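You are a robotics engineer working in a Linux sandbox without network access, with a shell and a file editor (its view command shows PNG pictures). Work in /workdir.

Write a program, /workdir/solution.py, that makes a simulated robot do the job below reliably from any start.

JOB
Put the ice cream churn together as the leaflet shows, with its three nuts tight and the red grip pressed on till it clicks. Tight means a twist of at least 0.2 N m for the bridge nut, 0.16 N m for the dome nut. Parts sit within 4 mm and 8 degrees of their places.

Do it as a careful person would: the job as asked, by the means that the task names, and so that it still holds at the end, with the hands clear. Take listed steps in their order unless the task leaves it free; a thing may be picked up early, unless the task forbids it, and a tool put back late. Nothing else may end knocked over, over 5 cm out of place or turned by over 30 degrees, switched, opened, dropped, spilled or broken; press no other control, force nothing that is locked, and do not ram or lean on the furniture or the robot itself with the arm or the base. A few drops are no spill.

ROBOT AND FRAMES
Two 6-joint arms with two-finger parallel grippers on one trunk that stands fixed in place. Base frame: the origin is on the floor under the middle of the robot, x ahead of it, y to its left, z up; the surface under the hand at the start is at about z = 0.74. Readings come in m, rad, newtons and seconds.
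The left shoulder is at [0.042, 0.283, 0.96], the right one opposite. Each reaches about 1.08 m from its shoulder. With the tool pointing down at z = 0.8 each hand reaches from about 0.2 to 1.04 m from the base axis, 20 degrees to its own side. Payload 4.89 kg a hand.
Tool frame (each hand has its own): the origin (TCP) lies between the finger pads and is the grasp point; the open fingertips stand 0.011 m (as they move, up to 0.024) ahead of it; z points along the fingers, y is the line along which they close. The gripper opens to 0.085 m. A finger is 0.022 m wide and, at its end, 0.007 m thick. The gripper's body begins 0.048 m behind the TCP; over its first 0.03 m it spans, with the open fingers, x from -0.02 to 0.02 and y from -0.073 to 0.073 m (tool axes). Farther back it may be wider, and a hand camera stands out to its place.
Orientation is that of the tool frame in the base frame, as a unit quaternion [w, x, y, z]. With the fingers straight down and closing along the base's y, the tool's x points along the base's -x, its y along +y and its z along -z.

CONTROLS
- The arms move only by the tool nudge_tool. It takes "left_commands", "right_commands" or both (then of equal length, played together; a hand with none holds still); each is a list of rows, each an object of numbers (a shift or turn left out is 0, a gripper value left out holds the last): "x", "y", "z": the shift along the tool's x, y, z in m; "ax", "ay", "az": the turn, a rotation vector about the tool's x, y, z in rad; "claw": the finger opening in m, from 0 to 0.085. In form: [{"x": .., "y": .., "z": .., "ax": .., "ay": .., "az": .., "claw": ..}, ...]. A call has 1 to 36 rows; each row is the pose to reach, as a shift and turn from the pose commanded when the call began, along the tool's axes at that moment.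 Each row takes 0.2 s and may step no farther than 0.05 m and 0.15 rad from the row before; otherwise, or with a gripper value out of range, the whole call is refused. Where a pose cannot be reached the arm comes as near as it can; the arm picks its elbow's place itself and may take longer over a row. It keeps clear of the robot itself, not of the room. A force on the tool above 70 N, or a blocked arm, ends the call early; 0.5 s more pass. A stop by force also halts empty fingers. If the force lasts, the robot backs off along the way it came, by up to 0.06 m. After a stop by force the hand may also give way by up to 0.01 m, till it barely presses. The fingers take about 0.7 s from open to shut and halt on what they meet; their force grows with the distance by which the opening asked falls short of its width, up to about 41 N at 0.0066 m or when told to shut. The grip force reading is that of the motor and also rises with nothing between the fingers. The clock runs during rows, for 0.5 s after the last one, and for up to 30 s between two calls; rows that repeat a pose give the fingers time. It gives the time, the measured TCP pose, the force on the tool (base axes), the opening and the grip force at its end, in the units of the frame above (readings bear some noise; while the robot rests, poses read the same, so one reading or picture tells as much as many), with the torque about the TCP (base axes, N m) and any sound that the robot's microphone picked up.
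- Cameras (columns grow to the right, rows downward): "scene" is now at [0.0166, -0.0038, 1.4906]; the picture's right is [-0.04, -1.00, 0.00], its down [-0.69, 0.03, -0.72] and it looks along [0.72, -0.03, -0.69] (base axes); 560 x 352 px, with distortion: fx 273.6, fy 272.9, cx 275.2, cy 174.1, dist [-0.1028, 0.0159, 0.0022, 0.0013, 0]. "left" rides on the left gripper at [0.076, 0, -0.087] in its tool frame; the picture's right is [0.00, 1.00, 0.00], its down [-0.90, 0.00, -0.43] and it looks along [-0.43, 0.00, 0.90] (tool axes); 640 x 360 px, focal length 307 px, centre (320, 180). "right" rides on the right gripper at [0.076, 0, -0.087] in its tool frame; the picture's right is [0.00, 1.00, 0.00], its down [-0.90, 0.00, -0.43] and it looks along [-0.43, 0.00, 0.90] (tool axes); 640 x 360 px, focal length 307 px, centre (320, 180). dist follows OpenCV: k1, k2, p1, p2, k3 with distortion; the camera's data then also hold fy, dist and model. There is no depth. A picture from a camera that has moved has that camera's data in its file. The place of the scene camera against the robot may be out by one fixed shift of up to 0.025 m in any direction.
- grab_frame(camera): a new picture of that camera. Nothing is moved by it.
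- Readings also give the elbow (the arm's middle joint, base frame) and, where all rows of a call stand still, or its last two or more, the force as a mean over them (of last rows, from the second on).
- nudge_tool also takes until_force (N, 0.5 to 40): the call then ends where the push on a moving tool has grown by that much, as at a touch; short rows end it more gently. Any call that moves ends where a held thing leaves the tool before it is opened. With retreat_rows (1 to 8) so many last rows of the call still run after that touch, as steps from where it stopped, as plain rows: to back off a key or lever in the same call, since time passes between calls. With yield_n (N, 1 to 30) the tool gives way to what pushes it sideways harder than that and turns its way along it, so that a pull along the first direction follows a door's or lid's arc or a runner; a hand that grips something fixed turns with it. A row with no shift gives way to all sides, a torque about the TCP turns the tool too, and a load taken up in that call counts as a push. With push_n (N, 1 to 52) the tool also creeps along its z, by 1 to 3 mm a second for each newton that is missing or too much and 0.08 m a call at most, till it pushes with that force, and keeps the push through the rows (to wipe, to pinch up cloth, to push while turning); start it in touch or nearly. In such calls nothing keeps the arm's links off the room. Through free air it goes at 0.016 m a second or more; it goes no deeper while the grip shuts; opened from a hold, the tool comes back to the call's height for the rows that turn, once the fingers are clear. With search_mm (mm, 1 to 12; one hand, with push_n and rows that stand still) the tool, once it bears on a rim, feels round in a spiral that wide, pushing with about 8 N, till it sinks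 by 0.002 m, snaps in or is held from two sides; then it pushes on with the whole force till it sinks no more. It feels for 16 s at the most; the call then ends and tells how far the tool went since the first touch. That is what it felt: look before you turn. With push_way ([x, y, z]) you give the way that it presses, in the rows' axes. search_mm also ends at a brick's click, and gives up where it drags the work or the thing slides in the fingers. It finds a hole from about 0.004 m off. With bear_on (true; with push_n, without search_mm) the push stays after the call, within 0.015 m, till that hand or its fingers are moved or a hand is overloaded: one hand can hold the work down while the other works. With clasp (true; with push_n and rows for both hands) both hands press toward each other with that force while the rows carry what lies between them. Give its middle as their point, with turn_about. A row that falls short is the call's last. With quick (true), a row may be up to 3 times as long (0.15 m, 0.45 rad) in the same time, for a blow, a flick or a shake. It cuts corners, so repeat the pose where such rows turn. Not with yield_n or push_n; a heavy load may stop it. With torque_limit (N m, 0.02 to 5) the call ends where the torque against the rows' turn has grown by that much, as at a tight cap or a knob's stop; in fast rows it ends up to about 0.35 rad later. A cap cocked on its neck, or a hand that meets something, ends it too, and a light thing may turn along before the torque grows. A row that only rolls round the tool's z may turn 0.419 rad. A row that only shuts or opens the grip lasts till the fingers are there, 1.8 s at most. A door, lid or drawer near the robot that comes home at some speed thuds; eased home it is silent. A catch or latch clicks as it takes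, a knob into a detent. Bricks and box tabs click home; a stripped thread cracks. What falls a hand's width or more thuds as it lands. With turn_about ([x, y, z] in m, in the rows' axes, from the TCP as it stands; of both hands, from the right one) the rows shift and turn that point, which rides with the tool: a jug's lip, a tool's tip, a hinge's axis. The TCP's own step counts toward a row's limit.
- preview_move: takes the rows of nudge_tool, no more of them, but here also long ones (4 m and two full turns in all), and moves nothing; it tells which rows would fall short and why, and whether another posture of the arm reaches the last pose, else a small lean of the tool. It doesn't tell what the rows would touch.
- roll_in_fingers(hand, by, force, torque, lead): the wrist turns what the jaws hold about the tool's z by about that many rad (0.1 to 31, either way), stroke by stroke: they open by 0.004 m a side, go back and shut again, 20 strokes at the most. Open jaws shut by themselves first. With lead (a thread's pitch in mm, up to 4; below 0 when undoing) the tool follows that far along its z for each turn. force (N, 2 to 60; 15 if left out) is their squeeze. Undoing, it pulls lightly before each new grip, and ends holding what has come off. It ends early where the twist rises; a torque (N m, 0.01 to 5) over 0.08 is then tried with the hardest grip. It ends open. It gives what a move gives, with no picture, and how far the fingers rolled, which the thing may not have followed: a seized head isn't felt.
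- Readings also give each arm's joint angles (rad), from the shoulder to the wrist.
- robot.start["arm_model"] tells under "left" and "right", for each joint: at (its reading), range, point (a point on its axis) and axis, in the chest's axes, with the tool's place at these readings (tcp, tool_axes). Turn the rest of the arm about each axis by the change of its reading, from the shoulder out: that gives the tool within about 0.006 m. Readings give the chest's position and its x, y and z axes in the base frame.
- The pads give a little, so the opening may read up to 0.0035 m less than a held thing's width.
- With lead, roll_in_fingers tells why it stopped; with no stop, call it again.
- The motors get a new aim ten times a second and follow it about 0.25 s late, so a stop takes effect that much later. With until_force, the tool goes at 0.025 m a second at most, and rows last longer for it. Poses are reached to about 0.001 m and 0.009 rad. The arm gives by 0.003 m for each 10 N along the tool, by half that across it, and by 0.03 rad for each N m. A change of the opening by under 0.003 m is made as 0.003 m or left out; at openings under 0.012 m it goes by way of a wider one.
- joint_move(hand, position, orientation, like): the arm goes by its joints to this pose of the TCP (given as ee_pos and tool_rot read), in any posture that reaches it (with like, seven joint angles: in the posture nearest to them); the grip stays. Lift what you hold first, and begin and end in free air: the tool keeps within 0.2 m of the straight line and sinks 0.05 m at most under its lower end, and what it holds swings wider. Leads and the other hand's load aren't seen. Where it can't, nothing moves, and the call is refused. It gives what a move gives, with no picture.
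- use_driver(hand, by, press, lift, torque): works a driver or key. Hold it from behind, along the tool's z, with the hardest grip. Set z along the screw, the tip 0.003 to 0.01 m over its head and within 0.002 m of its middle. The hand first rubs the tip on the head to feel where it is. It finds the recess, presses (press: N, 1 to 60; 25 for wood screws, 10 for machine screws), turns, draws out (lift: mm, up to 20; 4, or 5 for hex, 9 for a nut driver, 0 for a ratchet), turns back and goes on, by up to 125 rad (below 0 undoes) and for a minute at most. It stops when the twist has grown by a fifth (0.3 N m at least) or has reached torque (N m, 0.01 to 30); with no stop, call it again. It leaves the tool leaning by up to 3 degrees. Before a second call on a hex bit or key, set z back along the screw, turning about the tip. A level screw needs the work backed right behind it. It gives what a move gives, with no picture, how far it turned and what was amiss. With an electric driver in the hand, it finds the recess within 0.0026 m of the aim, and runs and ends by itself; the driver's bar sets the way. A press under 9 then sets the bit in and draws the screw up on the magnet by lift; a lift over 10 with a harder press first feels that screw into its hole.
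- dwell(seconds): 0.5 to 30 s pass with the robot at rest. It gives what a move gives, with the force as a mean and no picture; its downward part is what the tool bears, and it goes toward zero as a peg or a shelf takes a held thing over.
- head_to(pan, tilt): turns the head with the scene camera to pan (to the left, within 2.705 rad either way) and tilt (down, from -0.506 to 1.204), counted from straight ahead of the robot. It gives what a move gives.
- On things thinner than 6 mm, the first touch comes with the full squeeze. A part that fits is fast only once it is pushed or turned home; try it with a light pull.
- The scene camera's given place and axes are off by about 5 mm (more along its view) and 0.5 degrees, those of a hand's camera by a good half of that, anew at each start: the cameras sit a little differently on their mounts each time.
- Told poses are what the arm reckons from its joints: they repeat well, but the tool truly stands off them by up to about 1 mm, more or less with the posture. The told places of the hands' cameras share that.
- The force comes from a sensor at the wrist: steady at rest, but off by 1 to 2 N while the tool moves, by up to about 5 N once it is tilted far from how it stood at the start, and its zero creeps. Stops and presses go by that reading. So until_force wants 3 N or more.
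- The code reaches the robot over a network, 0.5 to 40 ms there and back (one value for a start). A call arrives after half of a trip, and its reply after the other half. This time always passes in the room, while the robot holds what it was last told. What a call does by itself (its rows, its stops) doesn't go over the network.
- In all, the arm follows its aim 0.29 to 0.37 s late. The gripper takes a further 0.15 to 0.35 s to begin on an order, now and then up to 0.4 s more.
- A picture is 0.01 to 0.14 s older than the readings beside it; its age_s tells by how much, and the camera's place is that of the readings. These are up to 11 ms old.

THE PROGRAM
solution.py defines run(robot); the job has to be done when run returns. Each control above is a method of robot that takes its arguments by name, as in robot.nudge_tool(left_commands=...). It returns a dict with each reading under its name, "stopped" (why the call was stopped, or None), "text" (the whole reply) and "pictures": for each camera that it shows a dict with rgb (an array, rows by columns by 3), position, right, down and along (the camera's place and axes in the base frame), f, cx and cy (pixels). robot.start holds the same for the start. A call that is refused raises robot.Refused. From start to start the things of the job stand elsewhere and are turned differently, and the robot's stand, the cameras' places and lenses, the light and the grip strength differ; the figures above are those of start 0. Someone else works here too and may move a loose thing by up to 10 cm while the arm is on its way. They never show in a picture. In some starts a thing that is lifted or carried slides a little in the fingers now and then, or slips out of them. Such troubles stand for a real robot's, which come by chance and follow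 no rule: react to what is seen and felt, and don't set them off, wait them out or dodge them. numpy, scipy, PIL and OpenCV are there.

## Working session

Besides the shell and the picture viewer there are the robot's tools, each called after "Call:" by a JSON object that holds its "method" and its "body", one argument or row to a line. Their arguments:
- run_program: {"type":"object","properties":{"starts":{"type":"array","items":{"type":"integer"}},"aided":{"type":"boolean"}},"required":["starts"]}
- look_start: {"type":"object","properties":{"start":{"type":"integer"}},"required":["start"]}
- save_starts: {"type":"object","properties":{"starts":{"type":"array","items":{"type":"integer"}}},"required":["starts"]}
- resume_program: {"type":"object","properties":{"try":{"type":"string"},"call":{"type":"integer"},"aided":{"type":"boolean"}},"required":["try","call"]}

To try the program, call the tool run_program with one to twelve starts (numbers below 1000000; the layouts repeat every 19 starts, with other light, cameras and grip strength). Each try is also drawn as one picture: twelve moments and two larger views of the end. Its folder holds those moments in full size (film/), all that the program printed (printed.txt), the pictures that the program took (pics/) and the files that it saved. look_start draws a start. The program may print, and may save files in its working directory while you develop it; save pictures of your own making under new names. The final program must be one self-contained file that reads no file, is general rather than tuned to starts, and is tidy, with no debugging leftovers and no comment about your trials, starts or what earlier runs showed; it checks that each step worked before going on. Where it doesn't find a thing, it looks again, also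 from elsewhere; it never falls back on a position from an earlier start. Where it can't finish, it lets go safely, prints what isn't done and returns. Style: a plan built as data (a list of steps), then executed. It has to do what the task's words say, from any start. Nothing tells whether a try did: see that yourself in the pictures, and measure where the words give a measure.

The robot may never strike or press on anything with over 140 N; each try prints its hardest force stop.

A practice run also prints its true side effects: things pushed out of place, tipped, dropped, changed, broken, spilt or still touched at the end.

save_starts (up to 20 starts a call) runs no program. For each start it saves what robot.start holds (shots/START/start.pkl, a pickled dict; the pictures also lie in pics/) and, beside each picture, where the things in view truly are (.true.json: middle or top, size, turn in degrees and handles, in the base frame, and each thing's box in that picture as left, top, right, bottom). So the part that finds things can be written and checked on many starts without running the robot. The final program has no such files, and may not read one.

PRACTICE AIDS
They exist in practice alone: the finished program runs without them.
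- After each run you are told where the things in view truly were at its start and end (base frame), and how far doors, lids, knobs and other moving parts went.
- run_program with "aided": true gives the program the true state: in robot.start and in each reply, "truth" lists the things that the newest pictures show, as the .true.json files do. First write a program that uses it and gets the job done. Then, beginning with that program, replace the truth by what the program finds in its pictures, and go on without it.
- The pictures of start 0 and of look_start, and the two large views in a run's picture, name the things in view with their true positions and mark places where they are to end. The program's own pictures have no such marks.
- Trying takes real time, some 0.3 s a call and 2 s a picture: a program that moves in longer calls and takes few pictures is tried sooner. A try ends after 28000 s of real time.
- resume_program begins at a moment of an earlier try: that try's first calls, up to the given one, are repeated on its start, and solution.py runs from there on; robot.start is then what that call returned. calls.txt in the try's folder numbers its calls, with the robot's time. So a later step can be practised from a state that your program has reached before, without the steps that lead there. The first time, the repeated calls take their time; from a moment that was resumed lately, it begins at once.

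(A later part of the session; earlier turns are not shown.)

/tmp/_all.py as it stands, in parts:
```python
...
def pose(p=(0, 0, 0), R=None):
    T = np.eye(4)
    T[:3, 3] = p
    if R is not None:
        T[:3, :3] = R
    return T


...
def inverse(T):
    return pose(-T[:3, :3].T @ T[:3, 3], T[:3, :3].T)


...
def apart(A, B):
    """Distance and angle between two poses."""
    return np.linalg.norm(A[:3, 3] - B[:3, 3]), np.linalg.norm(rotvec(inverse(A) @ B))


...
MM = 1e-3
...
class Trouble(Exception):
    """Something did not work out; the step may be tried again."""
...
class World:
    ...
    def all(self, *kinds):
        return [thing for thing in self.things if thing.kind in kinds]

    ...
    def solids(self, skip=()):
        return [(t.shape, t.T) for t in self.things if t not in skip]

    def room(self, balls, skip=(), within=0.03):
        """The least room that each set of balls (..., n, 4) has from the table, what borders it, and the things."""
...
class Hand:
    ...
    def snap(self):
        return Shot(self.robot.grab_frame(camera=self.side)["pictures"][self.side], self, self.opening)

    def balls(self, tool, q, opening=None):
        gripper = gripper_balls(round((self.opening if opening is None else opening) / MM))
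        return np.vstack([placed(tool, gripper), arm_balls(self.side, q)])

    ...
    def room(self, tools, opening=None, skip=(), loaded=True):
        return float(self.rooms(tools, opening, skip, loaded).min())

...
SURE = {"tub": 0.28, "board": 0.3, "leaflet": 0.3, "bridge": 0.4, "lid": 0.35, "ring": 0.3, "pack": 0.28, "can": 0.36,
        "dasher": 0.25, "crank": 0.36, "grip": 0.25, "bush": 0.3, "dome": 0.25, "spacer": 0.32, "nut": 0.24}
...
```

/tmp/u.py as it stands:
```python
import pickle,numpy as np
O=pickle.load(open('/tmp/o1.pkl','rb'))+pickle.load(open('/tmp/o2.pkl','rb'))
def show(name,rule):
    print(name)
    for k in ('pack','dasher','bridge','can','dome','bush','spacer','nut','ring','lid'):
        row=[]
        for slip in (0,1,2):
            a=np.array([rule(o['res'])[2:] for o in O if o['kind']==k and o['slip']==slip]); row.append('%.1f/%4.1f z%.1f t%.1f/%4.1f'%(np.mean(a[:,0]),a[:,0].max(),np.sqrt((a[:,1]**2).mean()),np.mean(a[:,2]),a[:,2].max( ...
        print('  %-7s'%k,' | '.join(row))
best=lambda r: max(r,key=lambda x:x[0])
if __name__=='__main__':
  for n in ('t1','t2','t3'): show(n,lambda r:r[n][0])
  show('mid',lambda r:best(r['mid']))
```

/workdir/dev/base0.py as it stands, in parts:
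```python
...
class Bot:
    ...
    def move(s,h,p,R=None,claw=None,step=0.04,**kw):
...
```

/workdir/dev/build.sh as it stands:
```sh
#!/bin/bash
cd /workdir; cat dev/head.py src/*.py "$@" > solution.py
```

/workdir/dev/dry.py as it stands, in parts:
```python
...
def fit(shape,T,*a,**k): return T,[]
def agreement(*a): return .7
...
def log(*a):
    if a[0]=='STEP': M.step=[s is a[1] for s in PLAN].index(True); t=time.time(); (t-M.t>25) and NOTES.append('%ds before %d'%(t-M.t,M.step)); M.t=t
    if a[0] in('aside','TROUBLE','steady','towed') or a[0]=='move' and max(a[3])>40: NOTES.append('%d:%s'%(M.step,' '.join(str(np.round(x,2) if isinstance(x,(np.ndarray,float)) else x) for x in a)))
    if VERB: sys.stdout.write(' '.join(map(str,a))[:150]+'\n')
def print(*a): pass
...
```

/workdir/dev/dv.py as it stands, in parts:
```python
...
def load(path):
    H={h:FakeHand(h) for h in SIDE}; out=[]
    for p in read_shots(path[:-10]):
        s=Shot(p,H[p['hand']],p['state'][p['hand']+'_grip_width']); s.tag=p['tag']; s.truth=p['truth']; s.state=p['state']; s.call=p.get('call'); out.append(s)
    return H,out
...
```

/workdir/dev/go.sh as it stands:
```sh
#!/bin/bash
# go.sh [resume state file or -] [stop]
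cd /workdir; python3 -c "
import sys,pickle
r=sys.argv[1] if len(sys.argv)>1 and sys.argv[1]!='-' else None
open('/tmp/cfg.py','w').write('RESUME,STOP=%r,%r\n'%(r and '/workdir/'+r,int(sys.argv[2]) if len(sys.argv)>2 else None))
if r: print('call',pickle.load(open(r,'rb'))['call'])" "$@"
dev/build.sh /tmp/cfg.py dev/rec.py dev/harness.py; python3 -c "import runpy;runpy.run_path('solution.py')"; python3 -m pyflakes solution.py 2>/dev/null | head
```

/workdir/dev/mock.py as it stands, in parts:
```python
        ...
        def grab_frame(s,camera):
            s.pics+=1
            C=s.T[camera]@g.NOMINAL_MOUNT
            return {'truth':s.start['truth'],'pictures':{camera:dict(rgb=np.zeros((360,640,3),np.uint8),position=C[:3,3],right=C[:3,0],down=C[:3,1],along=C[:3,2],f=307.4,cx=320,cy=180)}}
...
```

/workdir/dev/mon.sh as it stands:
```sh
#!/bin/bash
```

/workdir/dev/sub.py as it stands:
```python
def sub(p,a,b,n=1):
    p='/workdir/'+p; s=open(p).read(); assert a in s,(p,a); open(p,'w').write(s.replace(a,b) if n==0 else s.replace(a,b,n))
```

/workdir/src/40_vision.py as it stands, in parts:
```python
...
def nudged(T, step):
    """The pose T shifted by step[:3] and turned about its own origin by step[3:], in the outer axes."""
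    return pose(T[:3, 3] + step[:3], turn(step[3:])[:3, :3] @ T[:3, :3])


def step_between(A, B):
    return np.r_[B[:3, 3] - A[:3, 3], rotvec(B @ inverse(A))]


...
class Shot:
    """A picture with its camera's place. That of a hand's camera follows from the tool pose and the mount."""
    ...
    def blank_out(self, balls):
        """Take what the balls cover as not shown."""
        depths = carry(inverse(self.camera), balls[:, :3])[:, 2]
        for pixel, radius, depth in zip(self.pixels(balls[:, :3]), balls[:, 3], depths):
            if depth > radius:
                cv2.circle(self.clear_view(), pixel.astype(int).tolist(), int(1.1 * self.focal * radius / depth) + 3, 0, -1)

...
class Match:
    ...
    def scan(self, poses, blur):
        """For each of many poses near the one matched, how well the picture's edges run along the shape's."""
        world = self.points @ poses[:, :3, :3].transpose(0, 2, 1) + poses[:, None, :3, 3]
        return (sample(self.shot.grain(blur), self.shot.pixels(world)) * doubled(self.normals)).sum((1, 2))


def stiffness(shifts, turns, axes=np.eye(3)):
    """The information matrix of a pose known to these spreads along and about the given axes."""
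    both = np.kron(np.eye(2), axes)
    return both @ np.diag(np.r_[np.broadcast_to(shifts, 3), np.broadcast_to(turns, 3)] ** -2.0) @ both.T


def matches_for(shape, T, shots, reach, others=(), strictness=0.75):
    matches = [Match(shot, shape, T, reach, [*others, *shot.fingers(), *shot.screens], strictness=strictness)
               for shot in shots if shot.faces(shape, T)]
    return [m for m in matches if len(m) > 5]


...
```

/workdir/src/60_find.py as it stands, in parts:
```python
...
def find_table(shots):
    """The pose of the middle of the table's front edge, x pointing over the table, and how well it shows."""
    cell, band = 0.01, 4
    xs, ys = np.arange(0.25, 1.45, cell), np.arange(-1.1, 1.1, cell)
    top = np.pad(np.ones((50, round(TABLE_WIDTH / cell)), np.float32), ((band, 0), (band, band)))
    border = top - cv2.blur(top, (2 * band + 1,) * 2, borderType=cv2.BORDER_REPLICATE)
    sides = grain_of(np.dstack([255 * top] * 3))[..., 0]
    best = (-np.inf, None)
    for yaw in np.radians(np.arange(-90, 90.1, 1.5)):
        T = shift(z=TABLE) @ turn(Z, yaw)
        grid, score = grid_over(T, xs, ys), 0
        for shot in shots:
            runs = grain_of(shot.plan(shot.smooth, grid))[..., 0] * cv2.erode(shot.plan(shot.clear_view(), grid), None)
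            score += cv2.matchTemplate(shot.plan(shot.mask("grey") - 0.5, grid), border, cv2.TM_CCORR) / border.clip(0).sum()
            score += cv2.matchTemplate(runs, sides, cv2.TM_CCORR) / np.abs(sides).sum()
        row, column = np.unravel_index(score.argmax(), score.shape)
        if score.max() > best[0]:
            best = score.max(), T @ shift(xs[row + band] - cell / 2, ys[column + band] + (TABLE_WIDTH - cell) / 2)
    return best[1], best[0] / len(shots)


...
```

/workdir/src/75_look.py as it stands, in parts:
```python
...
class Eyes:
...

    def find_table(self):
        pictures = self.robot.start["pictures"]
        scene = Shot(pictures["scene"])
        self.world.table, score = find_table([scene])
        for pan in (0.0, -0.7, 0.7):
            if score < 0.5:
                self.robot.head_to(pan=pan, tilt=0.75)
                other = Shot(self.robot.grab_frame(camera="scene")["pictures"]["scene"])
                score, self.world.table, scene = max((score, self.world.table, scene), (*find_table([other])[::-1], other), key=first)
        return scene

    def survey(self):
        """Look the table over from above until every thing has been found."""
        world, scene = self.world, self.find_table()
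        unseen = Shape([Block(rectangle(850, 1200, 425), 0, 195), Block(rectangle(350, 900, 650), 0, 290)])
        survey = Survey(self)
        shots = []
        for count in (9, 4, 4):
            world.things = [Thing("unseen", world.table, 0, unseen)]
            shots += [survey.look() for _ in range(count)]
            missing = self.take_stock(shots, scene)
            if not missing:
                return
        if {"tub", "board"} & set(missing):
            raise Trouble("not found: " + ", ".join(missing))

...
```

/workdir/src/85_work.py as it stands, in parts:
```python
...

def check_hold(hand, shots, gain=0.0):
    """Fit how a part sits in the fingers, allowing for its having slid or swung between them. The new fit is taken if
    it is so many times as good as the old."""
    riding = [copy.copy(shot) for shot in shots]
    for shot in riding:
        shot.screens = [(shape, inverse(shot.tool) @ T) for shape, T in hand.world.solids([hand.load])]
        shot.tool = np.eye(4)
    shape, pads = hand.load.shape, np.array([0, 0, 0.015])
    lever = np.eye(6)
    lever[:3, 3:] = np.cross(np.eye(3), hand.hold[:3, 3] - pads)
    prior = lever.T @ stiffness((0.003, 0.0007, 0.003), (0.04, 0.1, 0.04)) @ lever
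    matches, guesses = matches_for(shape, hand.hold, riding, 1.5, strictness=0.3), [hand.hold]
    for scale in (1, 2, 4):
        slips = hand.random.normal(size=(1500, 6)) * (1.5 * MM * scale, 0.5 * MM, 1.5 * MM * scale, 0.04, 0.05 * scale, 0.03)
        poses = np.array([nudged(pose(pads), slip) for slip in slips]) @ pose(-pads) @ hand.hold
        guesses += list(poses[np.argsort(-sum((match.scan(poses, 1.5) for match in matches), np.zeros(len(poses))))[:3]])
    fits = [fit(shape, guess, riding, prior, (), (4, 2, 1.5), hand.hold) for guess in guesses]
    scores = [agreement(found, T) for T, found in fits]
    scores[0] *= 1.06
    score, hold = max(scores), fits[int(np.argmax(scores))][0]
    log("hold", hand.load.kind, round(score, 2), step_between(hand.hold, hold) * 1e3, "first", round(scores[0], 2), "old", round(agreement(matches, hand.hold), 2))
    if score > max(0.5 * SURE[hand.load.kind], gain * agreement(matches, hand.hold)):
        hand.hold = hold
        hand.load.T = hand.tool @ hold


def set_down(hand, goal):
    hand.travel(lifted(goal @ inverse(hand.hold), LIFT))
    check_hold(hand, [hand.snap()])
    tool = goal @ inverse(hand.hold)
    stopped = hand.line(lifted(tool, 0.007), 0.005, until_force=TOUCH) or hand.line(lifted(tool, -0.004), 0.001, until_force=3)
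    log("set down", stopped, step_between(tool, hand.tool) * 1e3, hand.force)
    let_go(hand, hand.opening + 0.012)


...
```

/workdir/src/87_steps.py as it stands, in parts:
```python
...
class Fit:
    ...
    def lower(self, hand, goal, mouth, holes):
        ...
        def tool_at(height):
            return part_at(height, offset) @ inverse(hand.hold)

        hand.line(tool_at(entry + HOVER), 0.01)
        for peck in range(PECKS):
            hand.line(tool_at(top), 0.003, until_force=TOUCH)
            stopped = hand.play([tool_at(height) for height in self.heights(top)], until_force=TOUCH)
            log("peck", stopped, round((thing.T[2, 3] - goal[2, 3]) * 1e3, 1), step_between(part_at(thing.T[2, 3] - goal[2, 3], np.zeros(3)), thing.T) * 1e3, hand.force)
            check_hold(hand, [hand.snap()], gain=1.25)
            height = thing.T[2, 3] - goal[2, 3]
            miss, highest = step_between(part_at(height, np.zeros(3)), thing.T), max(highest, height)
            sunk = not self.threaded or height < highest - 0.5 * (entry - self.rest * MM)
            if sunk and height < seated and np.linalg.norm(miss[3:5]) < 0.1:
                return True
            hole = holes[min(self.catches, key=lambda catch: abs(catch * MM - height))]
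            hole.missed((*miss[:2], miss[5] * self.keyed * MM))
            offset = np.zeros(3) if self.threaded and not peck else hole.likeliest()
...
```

```bash
cd /workdir; export OMP_NUM_THREADS=1; cat > /tmp/ed.py <<'EOF'
exec(open('/workdir/dev/sub.py').read())
L='src/75_look.py'
s=open('/workdir/'+L).read(); a=s.index('    def find_table(self):'); b=s.index('    def survey(self):')
open('/workdir/'+L,'w').write(s[:a]+'''    def from_head(self):
        shot = Shot(self.robot.grab_frame(camera="scene")["pictures"]["scene"])
        for hand in self.hands:
            shot.blank_out(hand.balls(hand.tool, hand.joints))
        return shot

    def find_table(self):
        """Place the table roughly, before the arms move. Returns a picture of it from the head."""
        shots = [self.from_head()] + [hand.snap() for hand in self.hands]
        self.world.things = []
        for pan in (0.0, -0.6, 0.6, 0.0):
            self.world.table, score = find_table(shots)
            if score > 0.9 and all(hand.room(hand.tool) > -0.02 for hand in self.hands):
                return shots[0]
            self.robot.head_to(pan=pan, tilt=0.75)
            shots.append(self.from_head())
        raise Trouble("the table is not to be seen")

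'''+s[b:])
sub('src/60_find.py','return best[1], best[0] / len(shots)','return best[1], best[0]')
EOF
python3 /tmp/ed.py; cat > /tmp/t.py <<'EOF'
exec(open('/tmp/u.py').read().replace("__name__=='__main__'","False"))
print(O[0]); 
def tier(a,b,tight='t2'):
    def rule(r):
        t=r[tight][0]; m=best(r['mid']); l=best(r['loose'])
        return max([(t[0],t),(m[0]/a,m),(l[0]/b,l)],key=lambda x:x[0])[1]
    return rule
for a,b in((1.1,1.2),(1.15,1.35),(1.25,1.5)): show(str((a,b)),tier(a,b))
show('loose',lambda r:best(r['loose']))
EOF
python3 /tmp/t.py | cut -c1-1200
```

```text
{'kind': 'pack', 'slip': 0, 'run': '014_start29', 'call': 86, 'res': {'t1': [(0.6637878272601782, array([-7.47669765e-05,  1.15083341e-03,  2.14604817e-04, -5.55888068e-03,
        1.42610990e-02, -7.92216275e-03]), np.float64(1.346561296734493), np.float64(-0.42253595615238115), np.float64(0.2943153725194652))], 't2': [(0.659798887910735, array([ 0.00011704,  0.00100295, -0.00012276, -0.00735087,  0.0120286 ,
       -0.00052894]), np.float64(1.3868872636417615), np.float64(-0.14973590851263818), np.float64(0.1524029818413089))], 't3': [(0.6426528048914797, array([ 0.00039185,  0.00091793,  0.0001804 , -0.00879202,  0.00612017,
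        0.0012906 ]), np.float64(1.6482368131091814), np.float64(-0.509890665653101), np.float64(0.276078433255514))], 'loose': [(0.6694306187725293, array([-0.00037906,  0.00117991,  0.00048443, -0.00756963,  0.0173374 ,
       -0.01106008]), np.float64(1.513558492803849), np.float64(-0.6074893822815008), np.float64(0.44436093001186755)), (0.6729462687872009, array([-0.00047418,  0.00123201,  0.00062312, -0.00663155,  0.01840353,
       -0.01169878]), np.float64(1.519921291928099), np.float64(-0.7163410209153342), np.float64(0.5171093620930209)), (0.6667303638933553, array([-0.00044163,  0.0011419 ,  0.00039901, -0.00749269,  0.01913639,
       -0.00518904]), np.float64(1.4865930482258158), np.float64(-0.5133571123770997), np.float64(0.5405771583164453)), (0.6692379429909278, array([-0.00044559,  0.0011938 ,  0.00058803, -0.00786482,  0.01829764,
       -0.01395463]), np.float64(1.5089686197310537), np.float64(-0.6905624941103694), np.float64(0.5040289077550558)), (0.6398838527289251, array([ 0.00274136,  0.00106381,  0.00571715, -0.01374751, -0.0485701 ,
       -0.01036775]), np.float64(5.169979254519362), np.float64(-6.482810723233423), np.float64(3.3491100381684094)), (0.6655392189743216, array([-0.00047819,  0.00114027,  0.00040598, -0.00708615,  0.01963012,
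       -0.00405306]), np.float64(1.4756457893727346), np.float64(-0.5110112907167341), np.float64(0.5684904076953936)), (0.661115462047393, array([-0.00053595,  0.00118121,  0.0004779 , -0.006257  ,  0.02027294,
       -0.00458124]), np.float64(1.4639665207420316), np.float64(-0.5649354184105171), np.float64(0.6070628595070101))], 'mid': [(0.6694414883616093, array([-0.00033203,  0.00109836,  0.00033606, -0.00783763,  0.01721879,
       -0.00462706]), np.float64(1.5084160019536694), np.float64(-0.4791512823274502), np.float64(0.43237594878838226)), (0.6653197938170973, array([-0.00032906,  0.00108817,  0.00030515, -0.00816151,  0.01753043,
       -0.00439377]), np.float64(1.4984050767264139), np.float64(-0.4511881694398978), np.float64(0.4525702628351579)), (0.6679324744724385, array([-0.00023481,  0.00112199,  0.00036246, -0.00772062,  0.01572654,
       -0.00805989]), np.float64(1.4956876414783558), np.float64(-0.5269021445537536), np.float64(0.34612299463618873)), (0.6686673572322193, array([-0.00023722,  0.00108973,  0.00016642, -0.00699459,  0.01640575,
       -0.00235489]), np.float64(1.4392680811324872), np.float64(-0.3394560077255582), np.float64(0.38438820260568785)), (0.6438674608030105, array([ 0.00289145,  0.00101271,  0.00546737, -0.01241935, -0.04978819,
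       -0.00426889]), np.float64(5.050536643152356), np.float64(-6.284508536779421), np.float64(3.4216627130444093)), (0.662757331156056, array([-0.00034898,  0.00109147,  0.00030454, -0.00787276,  0.01801263,
       -0.00375162]), np.float64(1.4792779830959124), np.float64(-0.4459609997932157), np.float64(0.4790263058383484)), (0.6621950657611785, array([-0.00035645,  0.00107387,  0.00027925, -0.00824038,  0.01812278,
       -0.00302805]), np.float64(1.4936515920793612), np.float64(-0.4204709919105598), np.float64(0.4897552156919372))], 'slide': [(0.656412197984731, array([ 0.00016155,  0.00106985, -0.00013101, -0.00483421,  0.01245797,
       -0.00311965]), np.float64(1.1942168156640764), np.float64(-0.15050990722820234), np.float64(0.18756782121576057)), (0.661815930446291, array([ 2.96482972e-05,  1.07119008e-03, -8.55733891e-05, -4.88477758e-03,
        1.40317269e-02, -1.27934699e-03]), np.float64(1.2309971153307235), np.float64(-0.1619828464861639), np.float64(0.2571579095844484)), (0.6587835529346668, array([ 9.90856065e-05,  1.07789095e-03, -1.05146559e-04, -4.59614844e-03,
        1.32104899e-02, -2.04609169e-03]), np.float64(1.2050383144371692), np.float64(-0.1599078340956961), np.float64(0.22332709348168917)), (0.652458945042357, array([ 4.23130662e-05,  1.09944359e-03,  3.73318752e-05, -5.34611864e-03,
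        1.33049226e-02, -4.10962179e-03]), np.float64(1.2931200992852028), np.float64(-0.28242932794309006), np.float64(0.22436762596496182)), (0.6322143631285684, array([ 0.00249142,  0.00106688,  0.00592085, -0.01037506, -0.04409009,
       -0.00100577]), np.float64(5.069890287733572), np.float64(-6.604977091328235), np.float64(3.0918953382712506))]}}
(1.1, 1.2)
  pack    1.2/ 2.8 z1.1 t0.5/ 1.7 | 1.4/ 4.1 z1.0 t0.8/ 4.2 | 4.5/18.1 z1.5 t3.1/12.3
  dasher  1.1/ 2.0 z0.6 t0.4/ 0.8 | 1.1/ 2.1 z1.8 t0.3/ 0.8 | 1.0/ 2.1 z0.7 t0.3/ 0.8
  bridge  0.8/ 1.4 z0.7 t0.5/ 1.4 | 0.8/ 1.5 z0.9 t0.7/ 1.5 | 0.9/ 2.0 z0.9 t0.8/ 1.8
  can     1.1/ 2.7 z0.4 t0.5/ 1.4 | 1.1/ 2.7 z0.4 t0.5/ 1.3 | 1.1/ 2.7 z0.4 t0.5/ 1.4
  dome    0.8/ 1.6 z1.1 t1.3/ 4.6 | 1.2/ 1.8 z1.7 t1.1/ 4.4 | 1.3/ 4.2 z2.5 t6.8/30.0
  bush    1.3/ 2.2 z0.7 t0.8/ 1.5 | 1.2/ 2.0 z1.0 t1.5/ 4.3 | 1.5/ 3.1 z1.3 t2.5/ 8.1
  spacer  1.0/ 1.9 z0.7 t1.3/ 2.9 | 1.0/ 2.1 z0.9 t2.0/ 3.3 | 1.5/ 2.6 z1.2 t2.9/ 3.8
  nut     0.8/ 1.7 z0.7 t0.9/ 1.3 | 1.4/ 2.5 z1.5 t1.1/ 2.3 | 1.4/ 2.3 z0.8 t2.8/ 5.5
  ring    0.7/ 1.3 z0.6 t0.6/ 1.0 | 0.7/ 1.4 z0.7 t0.7/ 1.2 | 0.7/ 1.4 z0.7 t0.7/ 1.1
  lid     0.7/ 1.4 z0.5 t0.5/ 0.9 | 0.7/ 1.4 z0.6 t0.5/ 1.7 | 0.7/ 1.5 z0.6 t0.5/ 1.7
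(1.15, 1.35)
  pack    1.2/ 2.8 z0.6 t0.5/ 1.7 | 1.4/ 4.1 z1.1 t0.8/ 4.2 | 5.0/18.1 z0.8 t3.3/12.3
  dasher  1.1/ 2.0 z0.6 t0.4/ 0.8 | 1.2/ 2.1 z2.0 t0.3/ 0.8 | 1.0/ 2.1 z0.7 t0.3/ 0.8
  bridge  0.8/ 1.4 z0.7 t0.5/ 1.4 | 0.8/ 1.5 z1.0 t0.7/ 1.3 | 0.9/ 2.0 z0.9 t0.8/ 1.8
  can     1.1/ 2.7 z0.4 t0.5/ 1.4 | 1.1/ 2.7 z0.4 t0.5/ 1.3 | 1.1/ 2.7 z0.4 t0.5/ 1.4
  dome    0.8/ 1.6 z1.0 t0.9/ 2.3 | 1.2/ 1.8 z1.7 t1.1/ 4.4 | 1.5/ 4.2 z2.5 t7.4/30.0
  bush    1.3/ 2.2 z0.7 t0.8/ 1.5 | 1.3/ 2.0 z1.1 t1.4/ 4.3 | 1.5/ 3.1 z1.3 t2.5/ 8.1
  spacer  1.0/ 1.9 z0.7 t1.3/ 2.9 | 1.0/ 2.1 z0.9 t2.0/ 3.3 | 1.5/ 2.6 z1.2 t2.9/ 3.8
  nut     0.8/ 1.7 z0.7 t0.9/ 1.3 | 1.4/ 2.5 z1.5 t1.1/ 2.3 | 1.4/ 2.3 z0.8 t2.8/ 5.5
  ring    0.7/ 1.3 z0.6 t0.6/ 1.0 | 0.7/ 1.4 z0.7 t0.7/ 1.2 | 0.7/ 1.4 z0.7 t0.7/ 1.1
  lid     0.7/ 1.4 z0.5 t0.5/ 0.9 | 0.7/ 1.4 z0.6 t0.5/ 1.7 | 0.7/ 1.5 z0.6 t0.5/ 1.7
(1.25, 1.5)
  pack    1.2/ 2.8 z0.6 t0.5/ 1.7 | 1.4/ 4.1 z1.3 t0.8/ 4.2 | 5.0/18.1 z0.8 t3.3/12.3
  dasher  1.1/ 2.0 z0.6 t0.4/ 0.8 | 1.3/ 2.1 z2.3 t0.3/ 0.8 | 1.0/ 2.1 z0.7 t0.3/ 0.8
  bridge  0.7/ 1.3 z0.5 t0.5/ 1.4 | 0.7/ 1.4 z1.1 t0.7/ 1.3 | 0.9/ 2.0 z0.9 t0.8/ 1.8
  can     1.1/ 2.7 z0.4 t0.5/ 1.4 | 1.1/ 2.7 z0.4 t0.5/ 1.3 | 1.1/ 2.7 z0.4 t0.5/ 1.4
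  dome    0.8/ 1.6 z0.9 t0.8/ 1.6 | 1.2/ 1.8 z1.7 t1.1/ 4.4 | 1.2/ 1.8 z0.8 t5.2/ 8.4
  bush    1.3/ 2.2 z0.7 t0.8/ 1.5 | 1.2/ 2.2 z1.5 t1.2/ 4.3 | 1.9/ 3.1 z1.4 t3.6/ 8.1
  spacer  0.9/ 1.9 z0.5 t1.0/ 1.8 | 1.0/ 2.1 z0.9 t2.0/ 3.3 | 1.5/ 2.6 z0.7 t4.6/ 7.4
  nut     0.8/ 1.7 z0.7 t0.9/ 1.3 | 1.4/ 2.5 z2.1 t1.1/ 2.3 | 1.5/ 2.3 z0.8 t2.9/ 5.5
  ring    0.7/ 1.3 z0.6 t0.6/ 1.0 | 0.7/ 1.4 z0.7 t0.7/ 1.2 | 0.7/ 1.4 z0.7 t0.7/ 1.1
  lid     0.7/ 1.4 z0.5 t0.5/ 0.9 | 0.7/ 1.4 z0.9 t0.6/ 1.7 | 0.7/ 1.5 z0.6 t0.5/ 1.7
loose
  pack    2.1/12.1 z1.2 t1.5/ 6.9 | 2.6/13.3 z1.0 t1.8/ 9.3 | 4.0/16.6 z1.4 t2.7/11.5
  dasher  1.0/ 1.9 z0.8 t0.3/ 0.7 | 1.0/ 1.9 z1.0 t0.3/ 0.7 | 1.0/ 1.9 z0.9 t0.3/ 0.7
  bridge  0.9/ 1.9 z0.9 t0.9/ 1.6 | 0.8/ 2.0 z0.9 t1.0/ 1.6 | 0.9/ 2.1 z0.9 t1.0/ 1.6
  can     1.1/ 2.8 z0.4 t0.5/ 1.4 | 1.1/ 2.7 z0.4 t0.5/ 1.4 | 1.1/ 2.7 z0.4 t0.5/ 1.4
  dome    1.0/ 2.0 z1.2 t2.9/ 7.1 | 1.3/ 4.2 z2.7 t6.2/30.0 | 1.3/ 4.2 z2.6 t5.8/30.0
  bush    1.5/ 2.9 z1.1 t2.2/ 4.6 | 1.4/ 2.8 z1.0 t2.1/ 4.5 | 1.4/ 2.2 z1.1 t2.3/ 4.5
  spacer  1.7/ 2.6 z1.5 t2.4/ 2.9 | 1.5/ 2.5 z1.4 t2.3/ 2.9 | 1.7/ 2.5 z1.5 t2.6/ 3.1
  nut     1.0/ 2.1 z0.9 t1.4/ 2.7 | 1.0/ 2.6 z0.9 t1.5/ 3.2 | 1.0/ 2.3 z0.9 t1.5/ 3.2
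  ring    0.8/ 1.3 z0.6 t0.7/ 1.1 | 0.7/ 1.4 z0.6 t0.7/ 1.1 | 0.8/ 1.4 z0.6 t0.7/ 1.1
  lid     0.7/ 1.5 z0.6 t0.6/ 1.8 | 0.7/ 1.5 z0.6 t0.6/ 1.8 | 0.7/ 1.5 z0.6 t0.5/ 1.8
```

```bash
cd /workdir; export OMP_NUM_THREADS=1; cat > /tmp/t.py <<'EOF'
exec(open('/tmp/u.py').read().replace("__name__=='__main__'","False"))
def tier(a,b,c,tight='t2'):
    def rule(r):
        t=r[tight][0]
        return max([(t[0],t)]+[(m[0]/(a+c*max(0,np.linalg.norm(m[1][3:])-.2)),m) for m in r['mid']]+[(m[0]/(b+c*max(0,np.linalg.norm(m[1][3:])-.2)),m) for m in r['loose']],key=lambda x:x[0])[1]
    return rule
for a in((1.1,1.17,1.0),(1.07,1.13,1.0)): show(str(a),tier(*a))
for o in O:
    if o['kind']=='pack' and o['slip']==2:
        r=o['res']; f=lambda x:'%.2f e%.1f'%(x[0],x[2])
        print(o['run'],o['call'],f(r['t2'][0]),'| mid',f(best(r['mid'])),'| loose',f(best(r['loose'])),'| truest',f(min(r['mid']+r['loose'],key=lambda x:x[2])))
EOF
python3 /tmp/t.py | cut -c1-1200
```

```text
(1.1, 1.17, 1.0)
  pack    1.2/ 2.8 z1.1 t0.5/ 1.7 | 1.4/ 4.1 z1.0 t0.9/ 4.2 | 4.5/18.1 z1.5 t3.1/12.3
  dasher  1.1/ 2.0 z0.6 t0.4/ 0.8 | 1.1/ 2.1 z1.8 t0.3/ 0.8 | 1.0/ 2.1 z0.7 t0.3/ 0.8
  bridge  0.8/ 1.4 z0.7 t0.5/ 1.4 | 0.8/ 1.5 z0.9 t0.7/ 1.5 | 0.9/ 2.0 z0.9 t0.8/ 1.8
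  can     1.1/ 2.7 z0.4 t0.5/ 1.4 | 1.1/ 2.7 z0.4 t0.5/ 1.3 | 1.1/ 2.7 z0.4 t0.5/ 1.4
  dome    0.8/ 1.6 z1.1 t1.3/ 4.6 | 1.2/ 1.8 z1.7 t1.1/ 4.4 | 1.0/ 1.8 z0.9 t3.9/ 8.3
  bush    1.3/ 2.2 z0.7 t0.8/ 1.5 | 1.2/ 2.0 z1.0 t1.5/ 4.3 | 1.5/ 3.1 z1.3 t2.5/ 8.1
  spacer  1.0/ 1.9 z0.7 t1.3/ 2.9 | 1.1/ 2.1 z0.9 t2.1/ 3.3 | 1.5/ 2.6 z1.2 t2.9/ 3.8
  nut     0.8/ 1.7 z0.7 t0.9/ 1.3 | 1.3/ 2.5 z1.2 t1.4/ 3.2 | 1.3/ 2.3 z0.9 t2.5/ 5.5
  ring    0.7/ 1.3 z0.6 t0.6/ 1.0 | 0.7/ 1.4 z0.7 t0.7/ 1.2 | 0.7/ 1.4 z0.7 t0.7/ 1.1
  lid     0.7/ 1.4 z0.5 t0.5/ 0.9 | 0.7/ 1.4 z0.6 t0.5/ 1.7 | 0.7/ 1.5 z0.6 t0.5/ 1.7
(1.07, 1.13, 1.0)
  pack    1.2/ 2.8 z1.2 t0.6/ 1.7 | 1.5/ 4.1 z1.0 t0.9/ 4.2 | 4.4/18.1 z1.5 t3.1/12.3
  dasher  1.1/ 2.0 z0.7 t0.3/ 0.8 | 1.1/ 2.1 z1.8 t0.3/ 0.8 | 1.0/ 2.1 z0.7 t0.3/ 0.8
  bridge  0.8/ 1.4 z0.7 t0.5/ 1.4 | 0.7/ 1.5 z0.8 t0.7/ 1.5 | 0.9/ 2.0 z0.9 t0.8/ 1.8
  can     1.1/ 2.7 z0.4 t0.5/ 1.4 | 1.1/ 2.7 z0.4 t0.5/ 1.3 | 1.1/ 2.7 z0.4 t0.5/ 1.4
  dome    0.8/ 1.6 z1.1 t1.4/ 4.6 | 1.2/ 1.8 z1.6 t1.3/ 4.4 | 0.9/ 1.8 z1.0 t3.3/ 6.8
  bush    1.3/ 2.2 z1.0 t1.2/ 2.4 | 1.2/ 2.0 z1.0 t1.5/ 4.3 | 1.5/ 3.1 z1.3 t1.8/ 3.7
  spacer  1.1/ 2.5 z1.1 t2.0/ 3.3 | 1.1/ 2.1 z0.9 t2.1/ 3.3 | 1.5/ 2.6 z1.2 t2.9/ 3.8
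  nut     0.8/ 1.8 z0.7 t1.0/ 1.3 | 1.2/ 2.5 z1.0 t1.4/ 3.2 | 1.3/ 2.3 z0.9 t2.2/ 4.8
  ring    0.7/ 1.3 z0.6 t0.6/ 1.0 | 0.7/ 1.4 z0.7 t0.7/ 1.2 | 0.7/ 1.4 z0.7 t0.7/ 1.1
  lid     0.7/ 1.4 z0.5 t0.5/ 0.9 | 0.7/ 1.4 z0.6 t0.5/ 1.7 | 0.7/ 1.5 z0.6 t0.5/ 1.7
014_start29 86 0.37 e9.5 | mid 0.67 e1.5 | loose 0.67 e1.5 | truest 0.67 e1.4
014_start30 85 0.36 e11.2 | mid 0.72 e1.1 | loose 0.71 e1.1 | truest 0.71 e1.1
014_start30 116 0.43 e12.3 | mid 0.48 e10.7 | loose 0.48 e10.5 | truest 0.44 e9.1
014_start30 162 0.29 e9.5 | mid 0.59 e1.0 | loose 0.60 e0.9 | truest 0.58 e0.9
014_start31 108 0.55 e14.8 | mid 0.56 e15.3 | loose 0.57 e14.8 | truest 0.55 e14.5
014_start31 154 0.27 e15.7 | mid 0.55 e1.1 | loose 0.54 e1.2 | truest 0.43 e0.7
014_start31 203 0.33 e10.2 | mid 0.49 e1.1 | loose 0.51 e0.8 | truest 0.48 e0.8
014_start33 153 0.36 e12.1 | mid 0.72 e0.9 | loose 0.72 e0.9 | truest 0.72 e0.9
014_start33 183 0.55 e10.6 | mid 0.55 e10.5 | loose 0.56 e10.5 | truest 0.55 e3.4
014_start38 90 0.32 e13.7 | mid 0.62 e0.2 | loose 0.64 e0.9 | truest 0.63 e0.1
014_start38 122 0.53 e8.9 | mid 0.55 e8.8 | loose 0.55 e10.3 | truest 0.51 e7.6
014_start38 206 0.31 e16.4 | mid 0.68 e1.8 | loose 0.68 e0.2 | truest 0.67 e0.1
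016_start34 102 0.49 e13.2 | mid 0.50 e14.2 | loose 0.50 e14.7 | truest 0.48 e11.8
016_start34 165 0.51 e12.3 | mid 0.78 e2.5 | loose 0.78 e2.2 | truest 0.77 e2.1
016_start35 107 0.37 e18.1 | mid 0.38 e14.5 | loose 0.39 e9.6 | truest 0.35 e9.5
016_start35 153 0.29 e12.1 | mid 0.63 e0.3 | loose 0.63 e0.3 | truest 0.63 e0.3
016_start36 96 0.36 e18.1 | mid 0.39 e18.5 | loose 0.44 e3.5 | truest 0.42 e3.4
016_start36 144 0.30 e14.9 | mid 0.63 e2.2 | loose 0.63 e2.2 | truest 0.60 e0.5
016_start36 187 0.47 e4.7 | mid 0.68 e0.7 | loose 0.68 e0.6 | truest 0.67 e0.6
016_start37 112 0.30 e6.5 | mid 0.66 e1.6 | loose 0.66 e1.6 | truest 0.66 e1.6
016_start37 156 0.33 e13.2 | mid 0.59 e1.2 | loose 0.60 e1.2 | truest 0.59 e1.1
016_start42 86 0.46 e8.0 | mid 0.62 e1.7 | loose 0.63 e1.7 | truest 0.61 e1.7
016_start42 117 0.47 e11.1 | mid 0.53 e10.0 | loose 0.53 e4.8 | truest 0.51 e4.7
016_start42 187 0.23 e7.4 | mid 0.57 e1.1 | loose 0.57 e1.1 | truest 0.47 e1.1
016_start47 132 0.28 e17.2 | mid 0.70 e0.7 | loose 0.70 e0.7 | truest 0.69 e0.7
016_start47 176 0.25 e9.0 | mid 0.68 e0.8 | loose 0.68 e0.7 | truest 0.67 e0.7
016_start48 113 0.30 e8.7 | mid 0.51 e0.7 | loose 0.53 e0.7 | truest 0.51 e0.7
016_start48 157 0.26 e14.4 | mid 0.66 e1.5 | loose 0.66 e1.5 | truest 0.66 e1.5
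016_start50 102 0.38 e12.0 | mid 0.60 e0.9 | loose 0.62 e1.1 | truest 0.60 e0.9
016_start50 132 0.43 e16.9 | mid 0.43 e16.6 | loose 0.43 e16.6 | truest 0.43 e16.6
016_start50 175 0.56 e4.1 | mid 0.57 e3.9 | loose 0.59 e4.0 | truest 0.53 e0.5
016_start51 94 0.34 e15.7 | mid 0.47 e3.2 | loose 0.49 e0.6 | truest 0.49 e0.6
016_start51 141 0.38 e10.5 | mid 0.69 e0.9 | loose 0.69 e0.9 | truest 0.69 e0.9
016_start51 171 0.46 e11.9 | mid 0.49 e11.5 | loose 0.50 e11.5 | truest 0.49 e11.5
```

```bash
cd /workdir; export OMP_NUM_THREADS=1; tail -n1 runs/016_start42/log.txt runs/016_start51/log.txt; cat > /tmp/ed.py <<'EOF'
exec(open('/workdir/dev/sub.py').read())
K='src/85_work.py'
s=open('/workdir/'+K).read(); a=s.index('def check_hold('); b=s.index('def set_down(')
open('/workdir/'+K,'w').write(s[:a]+'''# How a part may have moved in the fingers, and how many times better it then has to fit than one that has not.
FIRM = stiffness((0.0005, 0.0003, 0.0005), (0.006, 0.007, 0.006)), 1.0
SLID = stiffness((0.0015, 0.0004, 0.0015), (0.012, 0.04, 0.012)), 1.1
SWUNG = stiffness((0.003, 0.0007, 0.003), (0.04, 0.1, 0.04)), 1.17


def check_hold(hand, shots, gain=0.0):
    """Fit how a part sits in the fingers, allowing for its having slid or swung between them. The new fit is taken if
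    it is so many times as good as the old."""
    riding = [copy.copy(shot) for shot in shots]
    for shot in riding:
        shot.screens = [(shape, inverse(shot.tool) @ T) for shape, T in hand.world.solids([hand.load])]
        shot.tool = np.eye(4)
    shape, pads = hand.load.shape, np.array([0, 0, 0.015])
    lever = np.eye(6)
    lever[:3, 3:] = np.cross(np.eye(3), hand.hold[:3, 3] - pads)

    def tried(guess, prior, doubt):
        T, found = fit(shape, guess, riding, len(shots) * lever.T @ prior @ lever, (), (4, 2, 1.5), hand.hold)
        return agreement(found, T) / (doubt + max(0.0, apart(T, hand.hold)[1] - 0.2)), T

    matches, guesses = matches_for(shape, hand.hold, riding, 1.5, strictness=0.3), [hand.hold]
    for scale in (1, 2, 4):
        slips = hand.random.normal(size=(1500, 6)) * (1.5 * MM * scale, 0.5 * MM, 1.5 * MM * scale, 0.04, 0.05 * scale, 0.03)
        poses = np.array([nudged(pose(pads), slip) for slip in slips]) @ pose(-pads) @ hand.hold
        guesses += list(poses[np.argsort(-sum((match.scan(poses, 1.5) for match in matches), np.zeros(len(poses))))[:2]])
    fits = [tried(hand.hold, *FIRM)] + [tried(guess, *slip) for slip in (SLID, SWUNG) for guess in guesses]
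    score, hold = max(fits, key=first)
    log("hold", hand.load.kind, round(score, 2), step_between(hand.hold, hold) * 1e3, "firm", round(fits[0][0], 2), "old", round(agreement(matches, hand.hold), 2))
    if score > max(0.5 * SURE[hand.load.kind], gain * agreement(matches, hand.hold)):
        hand.hold = hold
        hand.load.T = hand.tool @ hold


'''+s[b:])
sub('src/87_steps.py','gain=1.25','gain=1.15')
EOF
python3 /tmp/ed.py; dev/go.sh; (python3 -u dev/dry.py 008_start19 008_start21 008_start23 008_start25 008_start27 014_start31 > /tmp/d1.txt 2>&1 &  python3 -u dev/dry.py 008_start20 008_start22 008_start28 014_start29 014_start32 014_start33 > /tmp/d2.txt 2>&1; wait); cat /tmp/d1.txt /tmp/d2.txt | cut -c1-600
```

```text
==> runs/016_start42/log.txt <==
[631] {'nudge_tool': (433, 1497), 'grab_frame': (189, 120), 'roll_in_fingers': (9, 1597)} cpu 177

==> runs/016_start51/log.txt <==
[650] {'nudge_tool': (450, 1549), 'grab_frame': (191, 122), 'roll_in_fingers': (9, 1472)} cpu 177
008_start19 ok 48s calls 346 rows 3371 pics 158 | 1:towed None [0 0 0]; 6:move left 1.4 [45, 45]; 19:steady 0.0 left [ 0.19  0.84 -0.5 ]; 21:move right 0.7 [31, 60]
008_start21 ok 51s calls 347 rows 3243 pics 156 | 6:move right 1.4 [30, 60]; 19:steady 2.09 right [ 0.13 -0.96 -0.26]; 21:move right 0.0 [2, 90]
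008_start23 ok 203s calls 410 rows 4047 pics 174 | 1:towed None [0 0 0]; 5:move left 1.4 [45, 45]; 6:move left 1.4 [45, 45]; 7:aside dasher 90 [ 0.61 -0.37  0.77]; 7:move right 0.0 [30, 60]; 18:aside dome 90 [ 0.65 -0.22  0.76]; 18:aside dome 90 [ 0.64 -0.41  0.76]; 18:move right 1.4 [60, 30]; 147s before 19; 19:steady -1.05 left [-0.51  0.7  -0.5 ]; 21:move right 0.7 [39, 45]
008_start25 ok 61s calls 378 rows 3616 pics 168 | 1:towed None [0 0 0]; 4:aside pack 0 [0.67 0.54 0.74]; 4:move left 1.4 [30, 60]; 6:aside pack 0 [0.64 0.14 0.74]; 19:steady 0.0 left [ 0.14  0.86 -0.5 ]; 21:move right 0.7 [26, 60]
008_start27 ok 57s calls 383 rows 3678 pics 166 | 1:towed None [0 0 0]; 6:aside pack 0 [0.64 0.14 0.74]; 19:steady -1.05 left [-0.22  0.84 -0.5 ]; 21:move right 0.7 [27, 60]
014_start31 ok 118s calls 397 rows 3809 pics 174 | 1:aside ring 0 [0.73 0.26 0.75]; 1:towed None [0 0 0]; 5:move left 1.4 [30, 60]; 6:aside pack 0 [0.7  0.53 0.74]; 15:aside bush 90 [ 0.68 -0.33  0.76]; 15:aside bush 0 [ 0.69 -0.33  0.75]; 74s before 16; 19:steady 0.0 left [ 0.9   0.35 -0.26]; 21:move right 0.7 [13, 75]
008_start20 ok 46s calls 350 rows 3394 pics 158 | 1:towed None [0 0 0]; 6:move left 1.4 [45, 45]; 13:move right 1.4 [33, 75]; 19:steady 0.0 left [ 0.14  0.85 -0.5 ]; 21:move right 0.0 [3, 90]
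008_start22 ok 55s calls 377 rows 3601 pics 165 | 1:towed None [0 0 0]; 5:move left 1.4 [30, 60]; 6:aside pack 0 [0.7  0.32 0.75]; 19:steady 0.0 right [-0.46 -0.73 -0.5 ]; 21:aside grip 88 [ 0.68 -0.31  0.76]; 21:move right 0.7 [28, 60]
008_start28 ok 46s calls 368 rows 3544 pics 162 | 1:aside ring 0 [0.82 0.24 0.75]; 1:towed None [0 0 0]; 5:move left 1.4 [45, 45]; 6:move left 1.4 [30, 60]; 19:steady 0.0 right [ 0.11 -0.86 -0.5 ]; 21:move right 0.7 [30, 60]
014_start29 ok 43s calls 393 rows 3804 pics 170 | 1:towed None [0 0 0]; 4:aside pack 0 [0.72 0.3  0.75]; 5:aside pack 0 [0.72 0.3  0.75]; 6:aside pack 0 [0.81 0.54 0.74]; 19:steady 0.0 left [ 0.92  0.28 -0.26]; 21:move right 0.0 [2, 90]
014_start32 ok 54s calls 368 rows 3452 pics 162 | 1:towed None [0 0 0]; 15:aside bush 0 [ 0.66 -0.39  0.75]; 19:steady 0.0 left [ 0.26  0.83 -0.5 ]; 21:move right 0.7 [27, 60]
014_start33 ok 58s calls 348 rows 3318 pics 158 | 1:towed None [0 0 0]; 19:steady 0.0 left [-0.29  0.82 -0.5 ]; 21:move right 0.7 [27, 60]
```

```bash
cd /workdir; dev/go.sh; cp -r src old/src_017; pgrep -f mon.sh || (nohup dev/mon.sh >/dev/null 2>&1 &) ; grep -c . solution.py; grep -n "^RESUME" solution.py
```

```text
2096
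2484:RESUME,STOP=None,None
```

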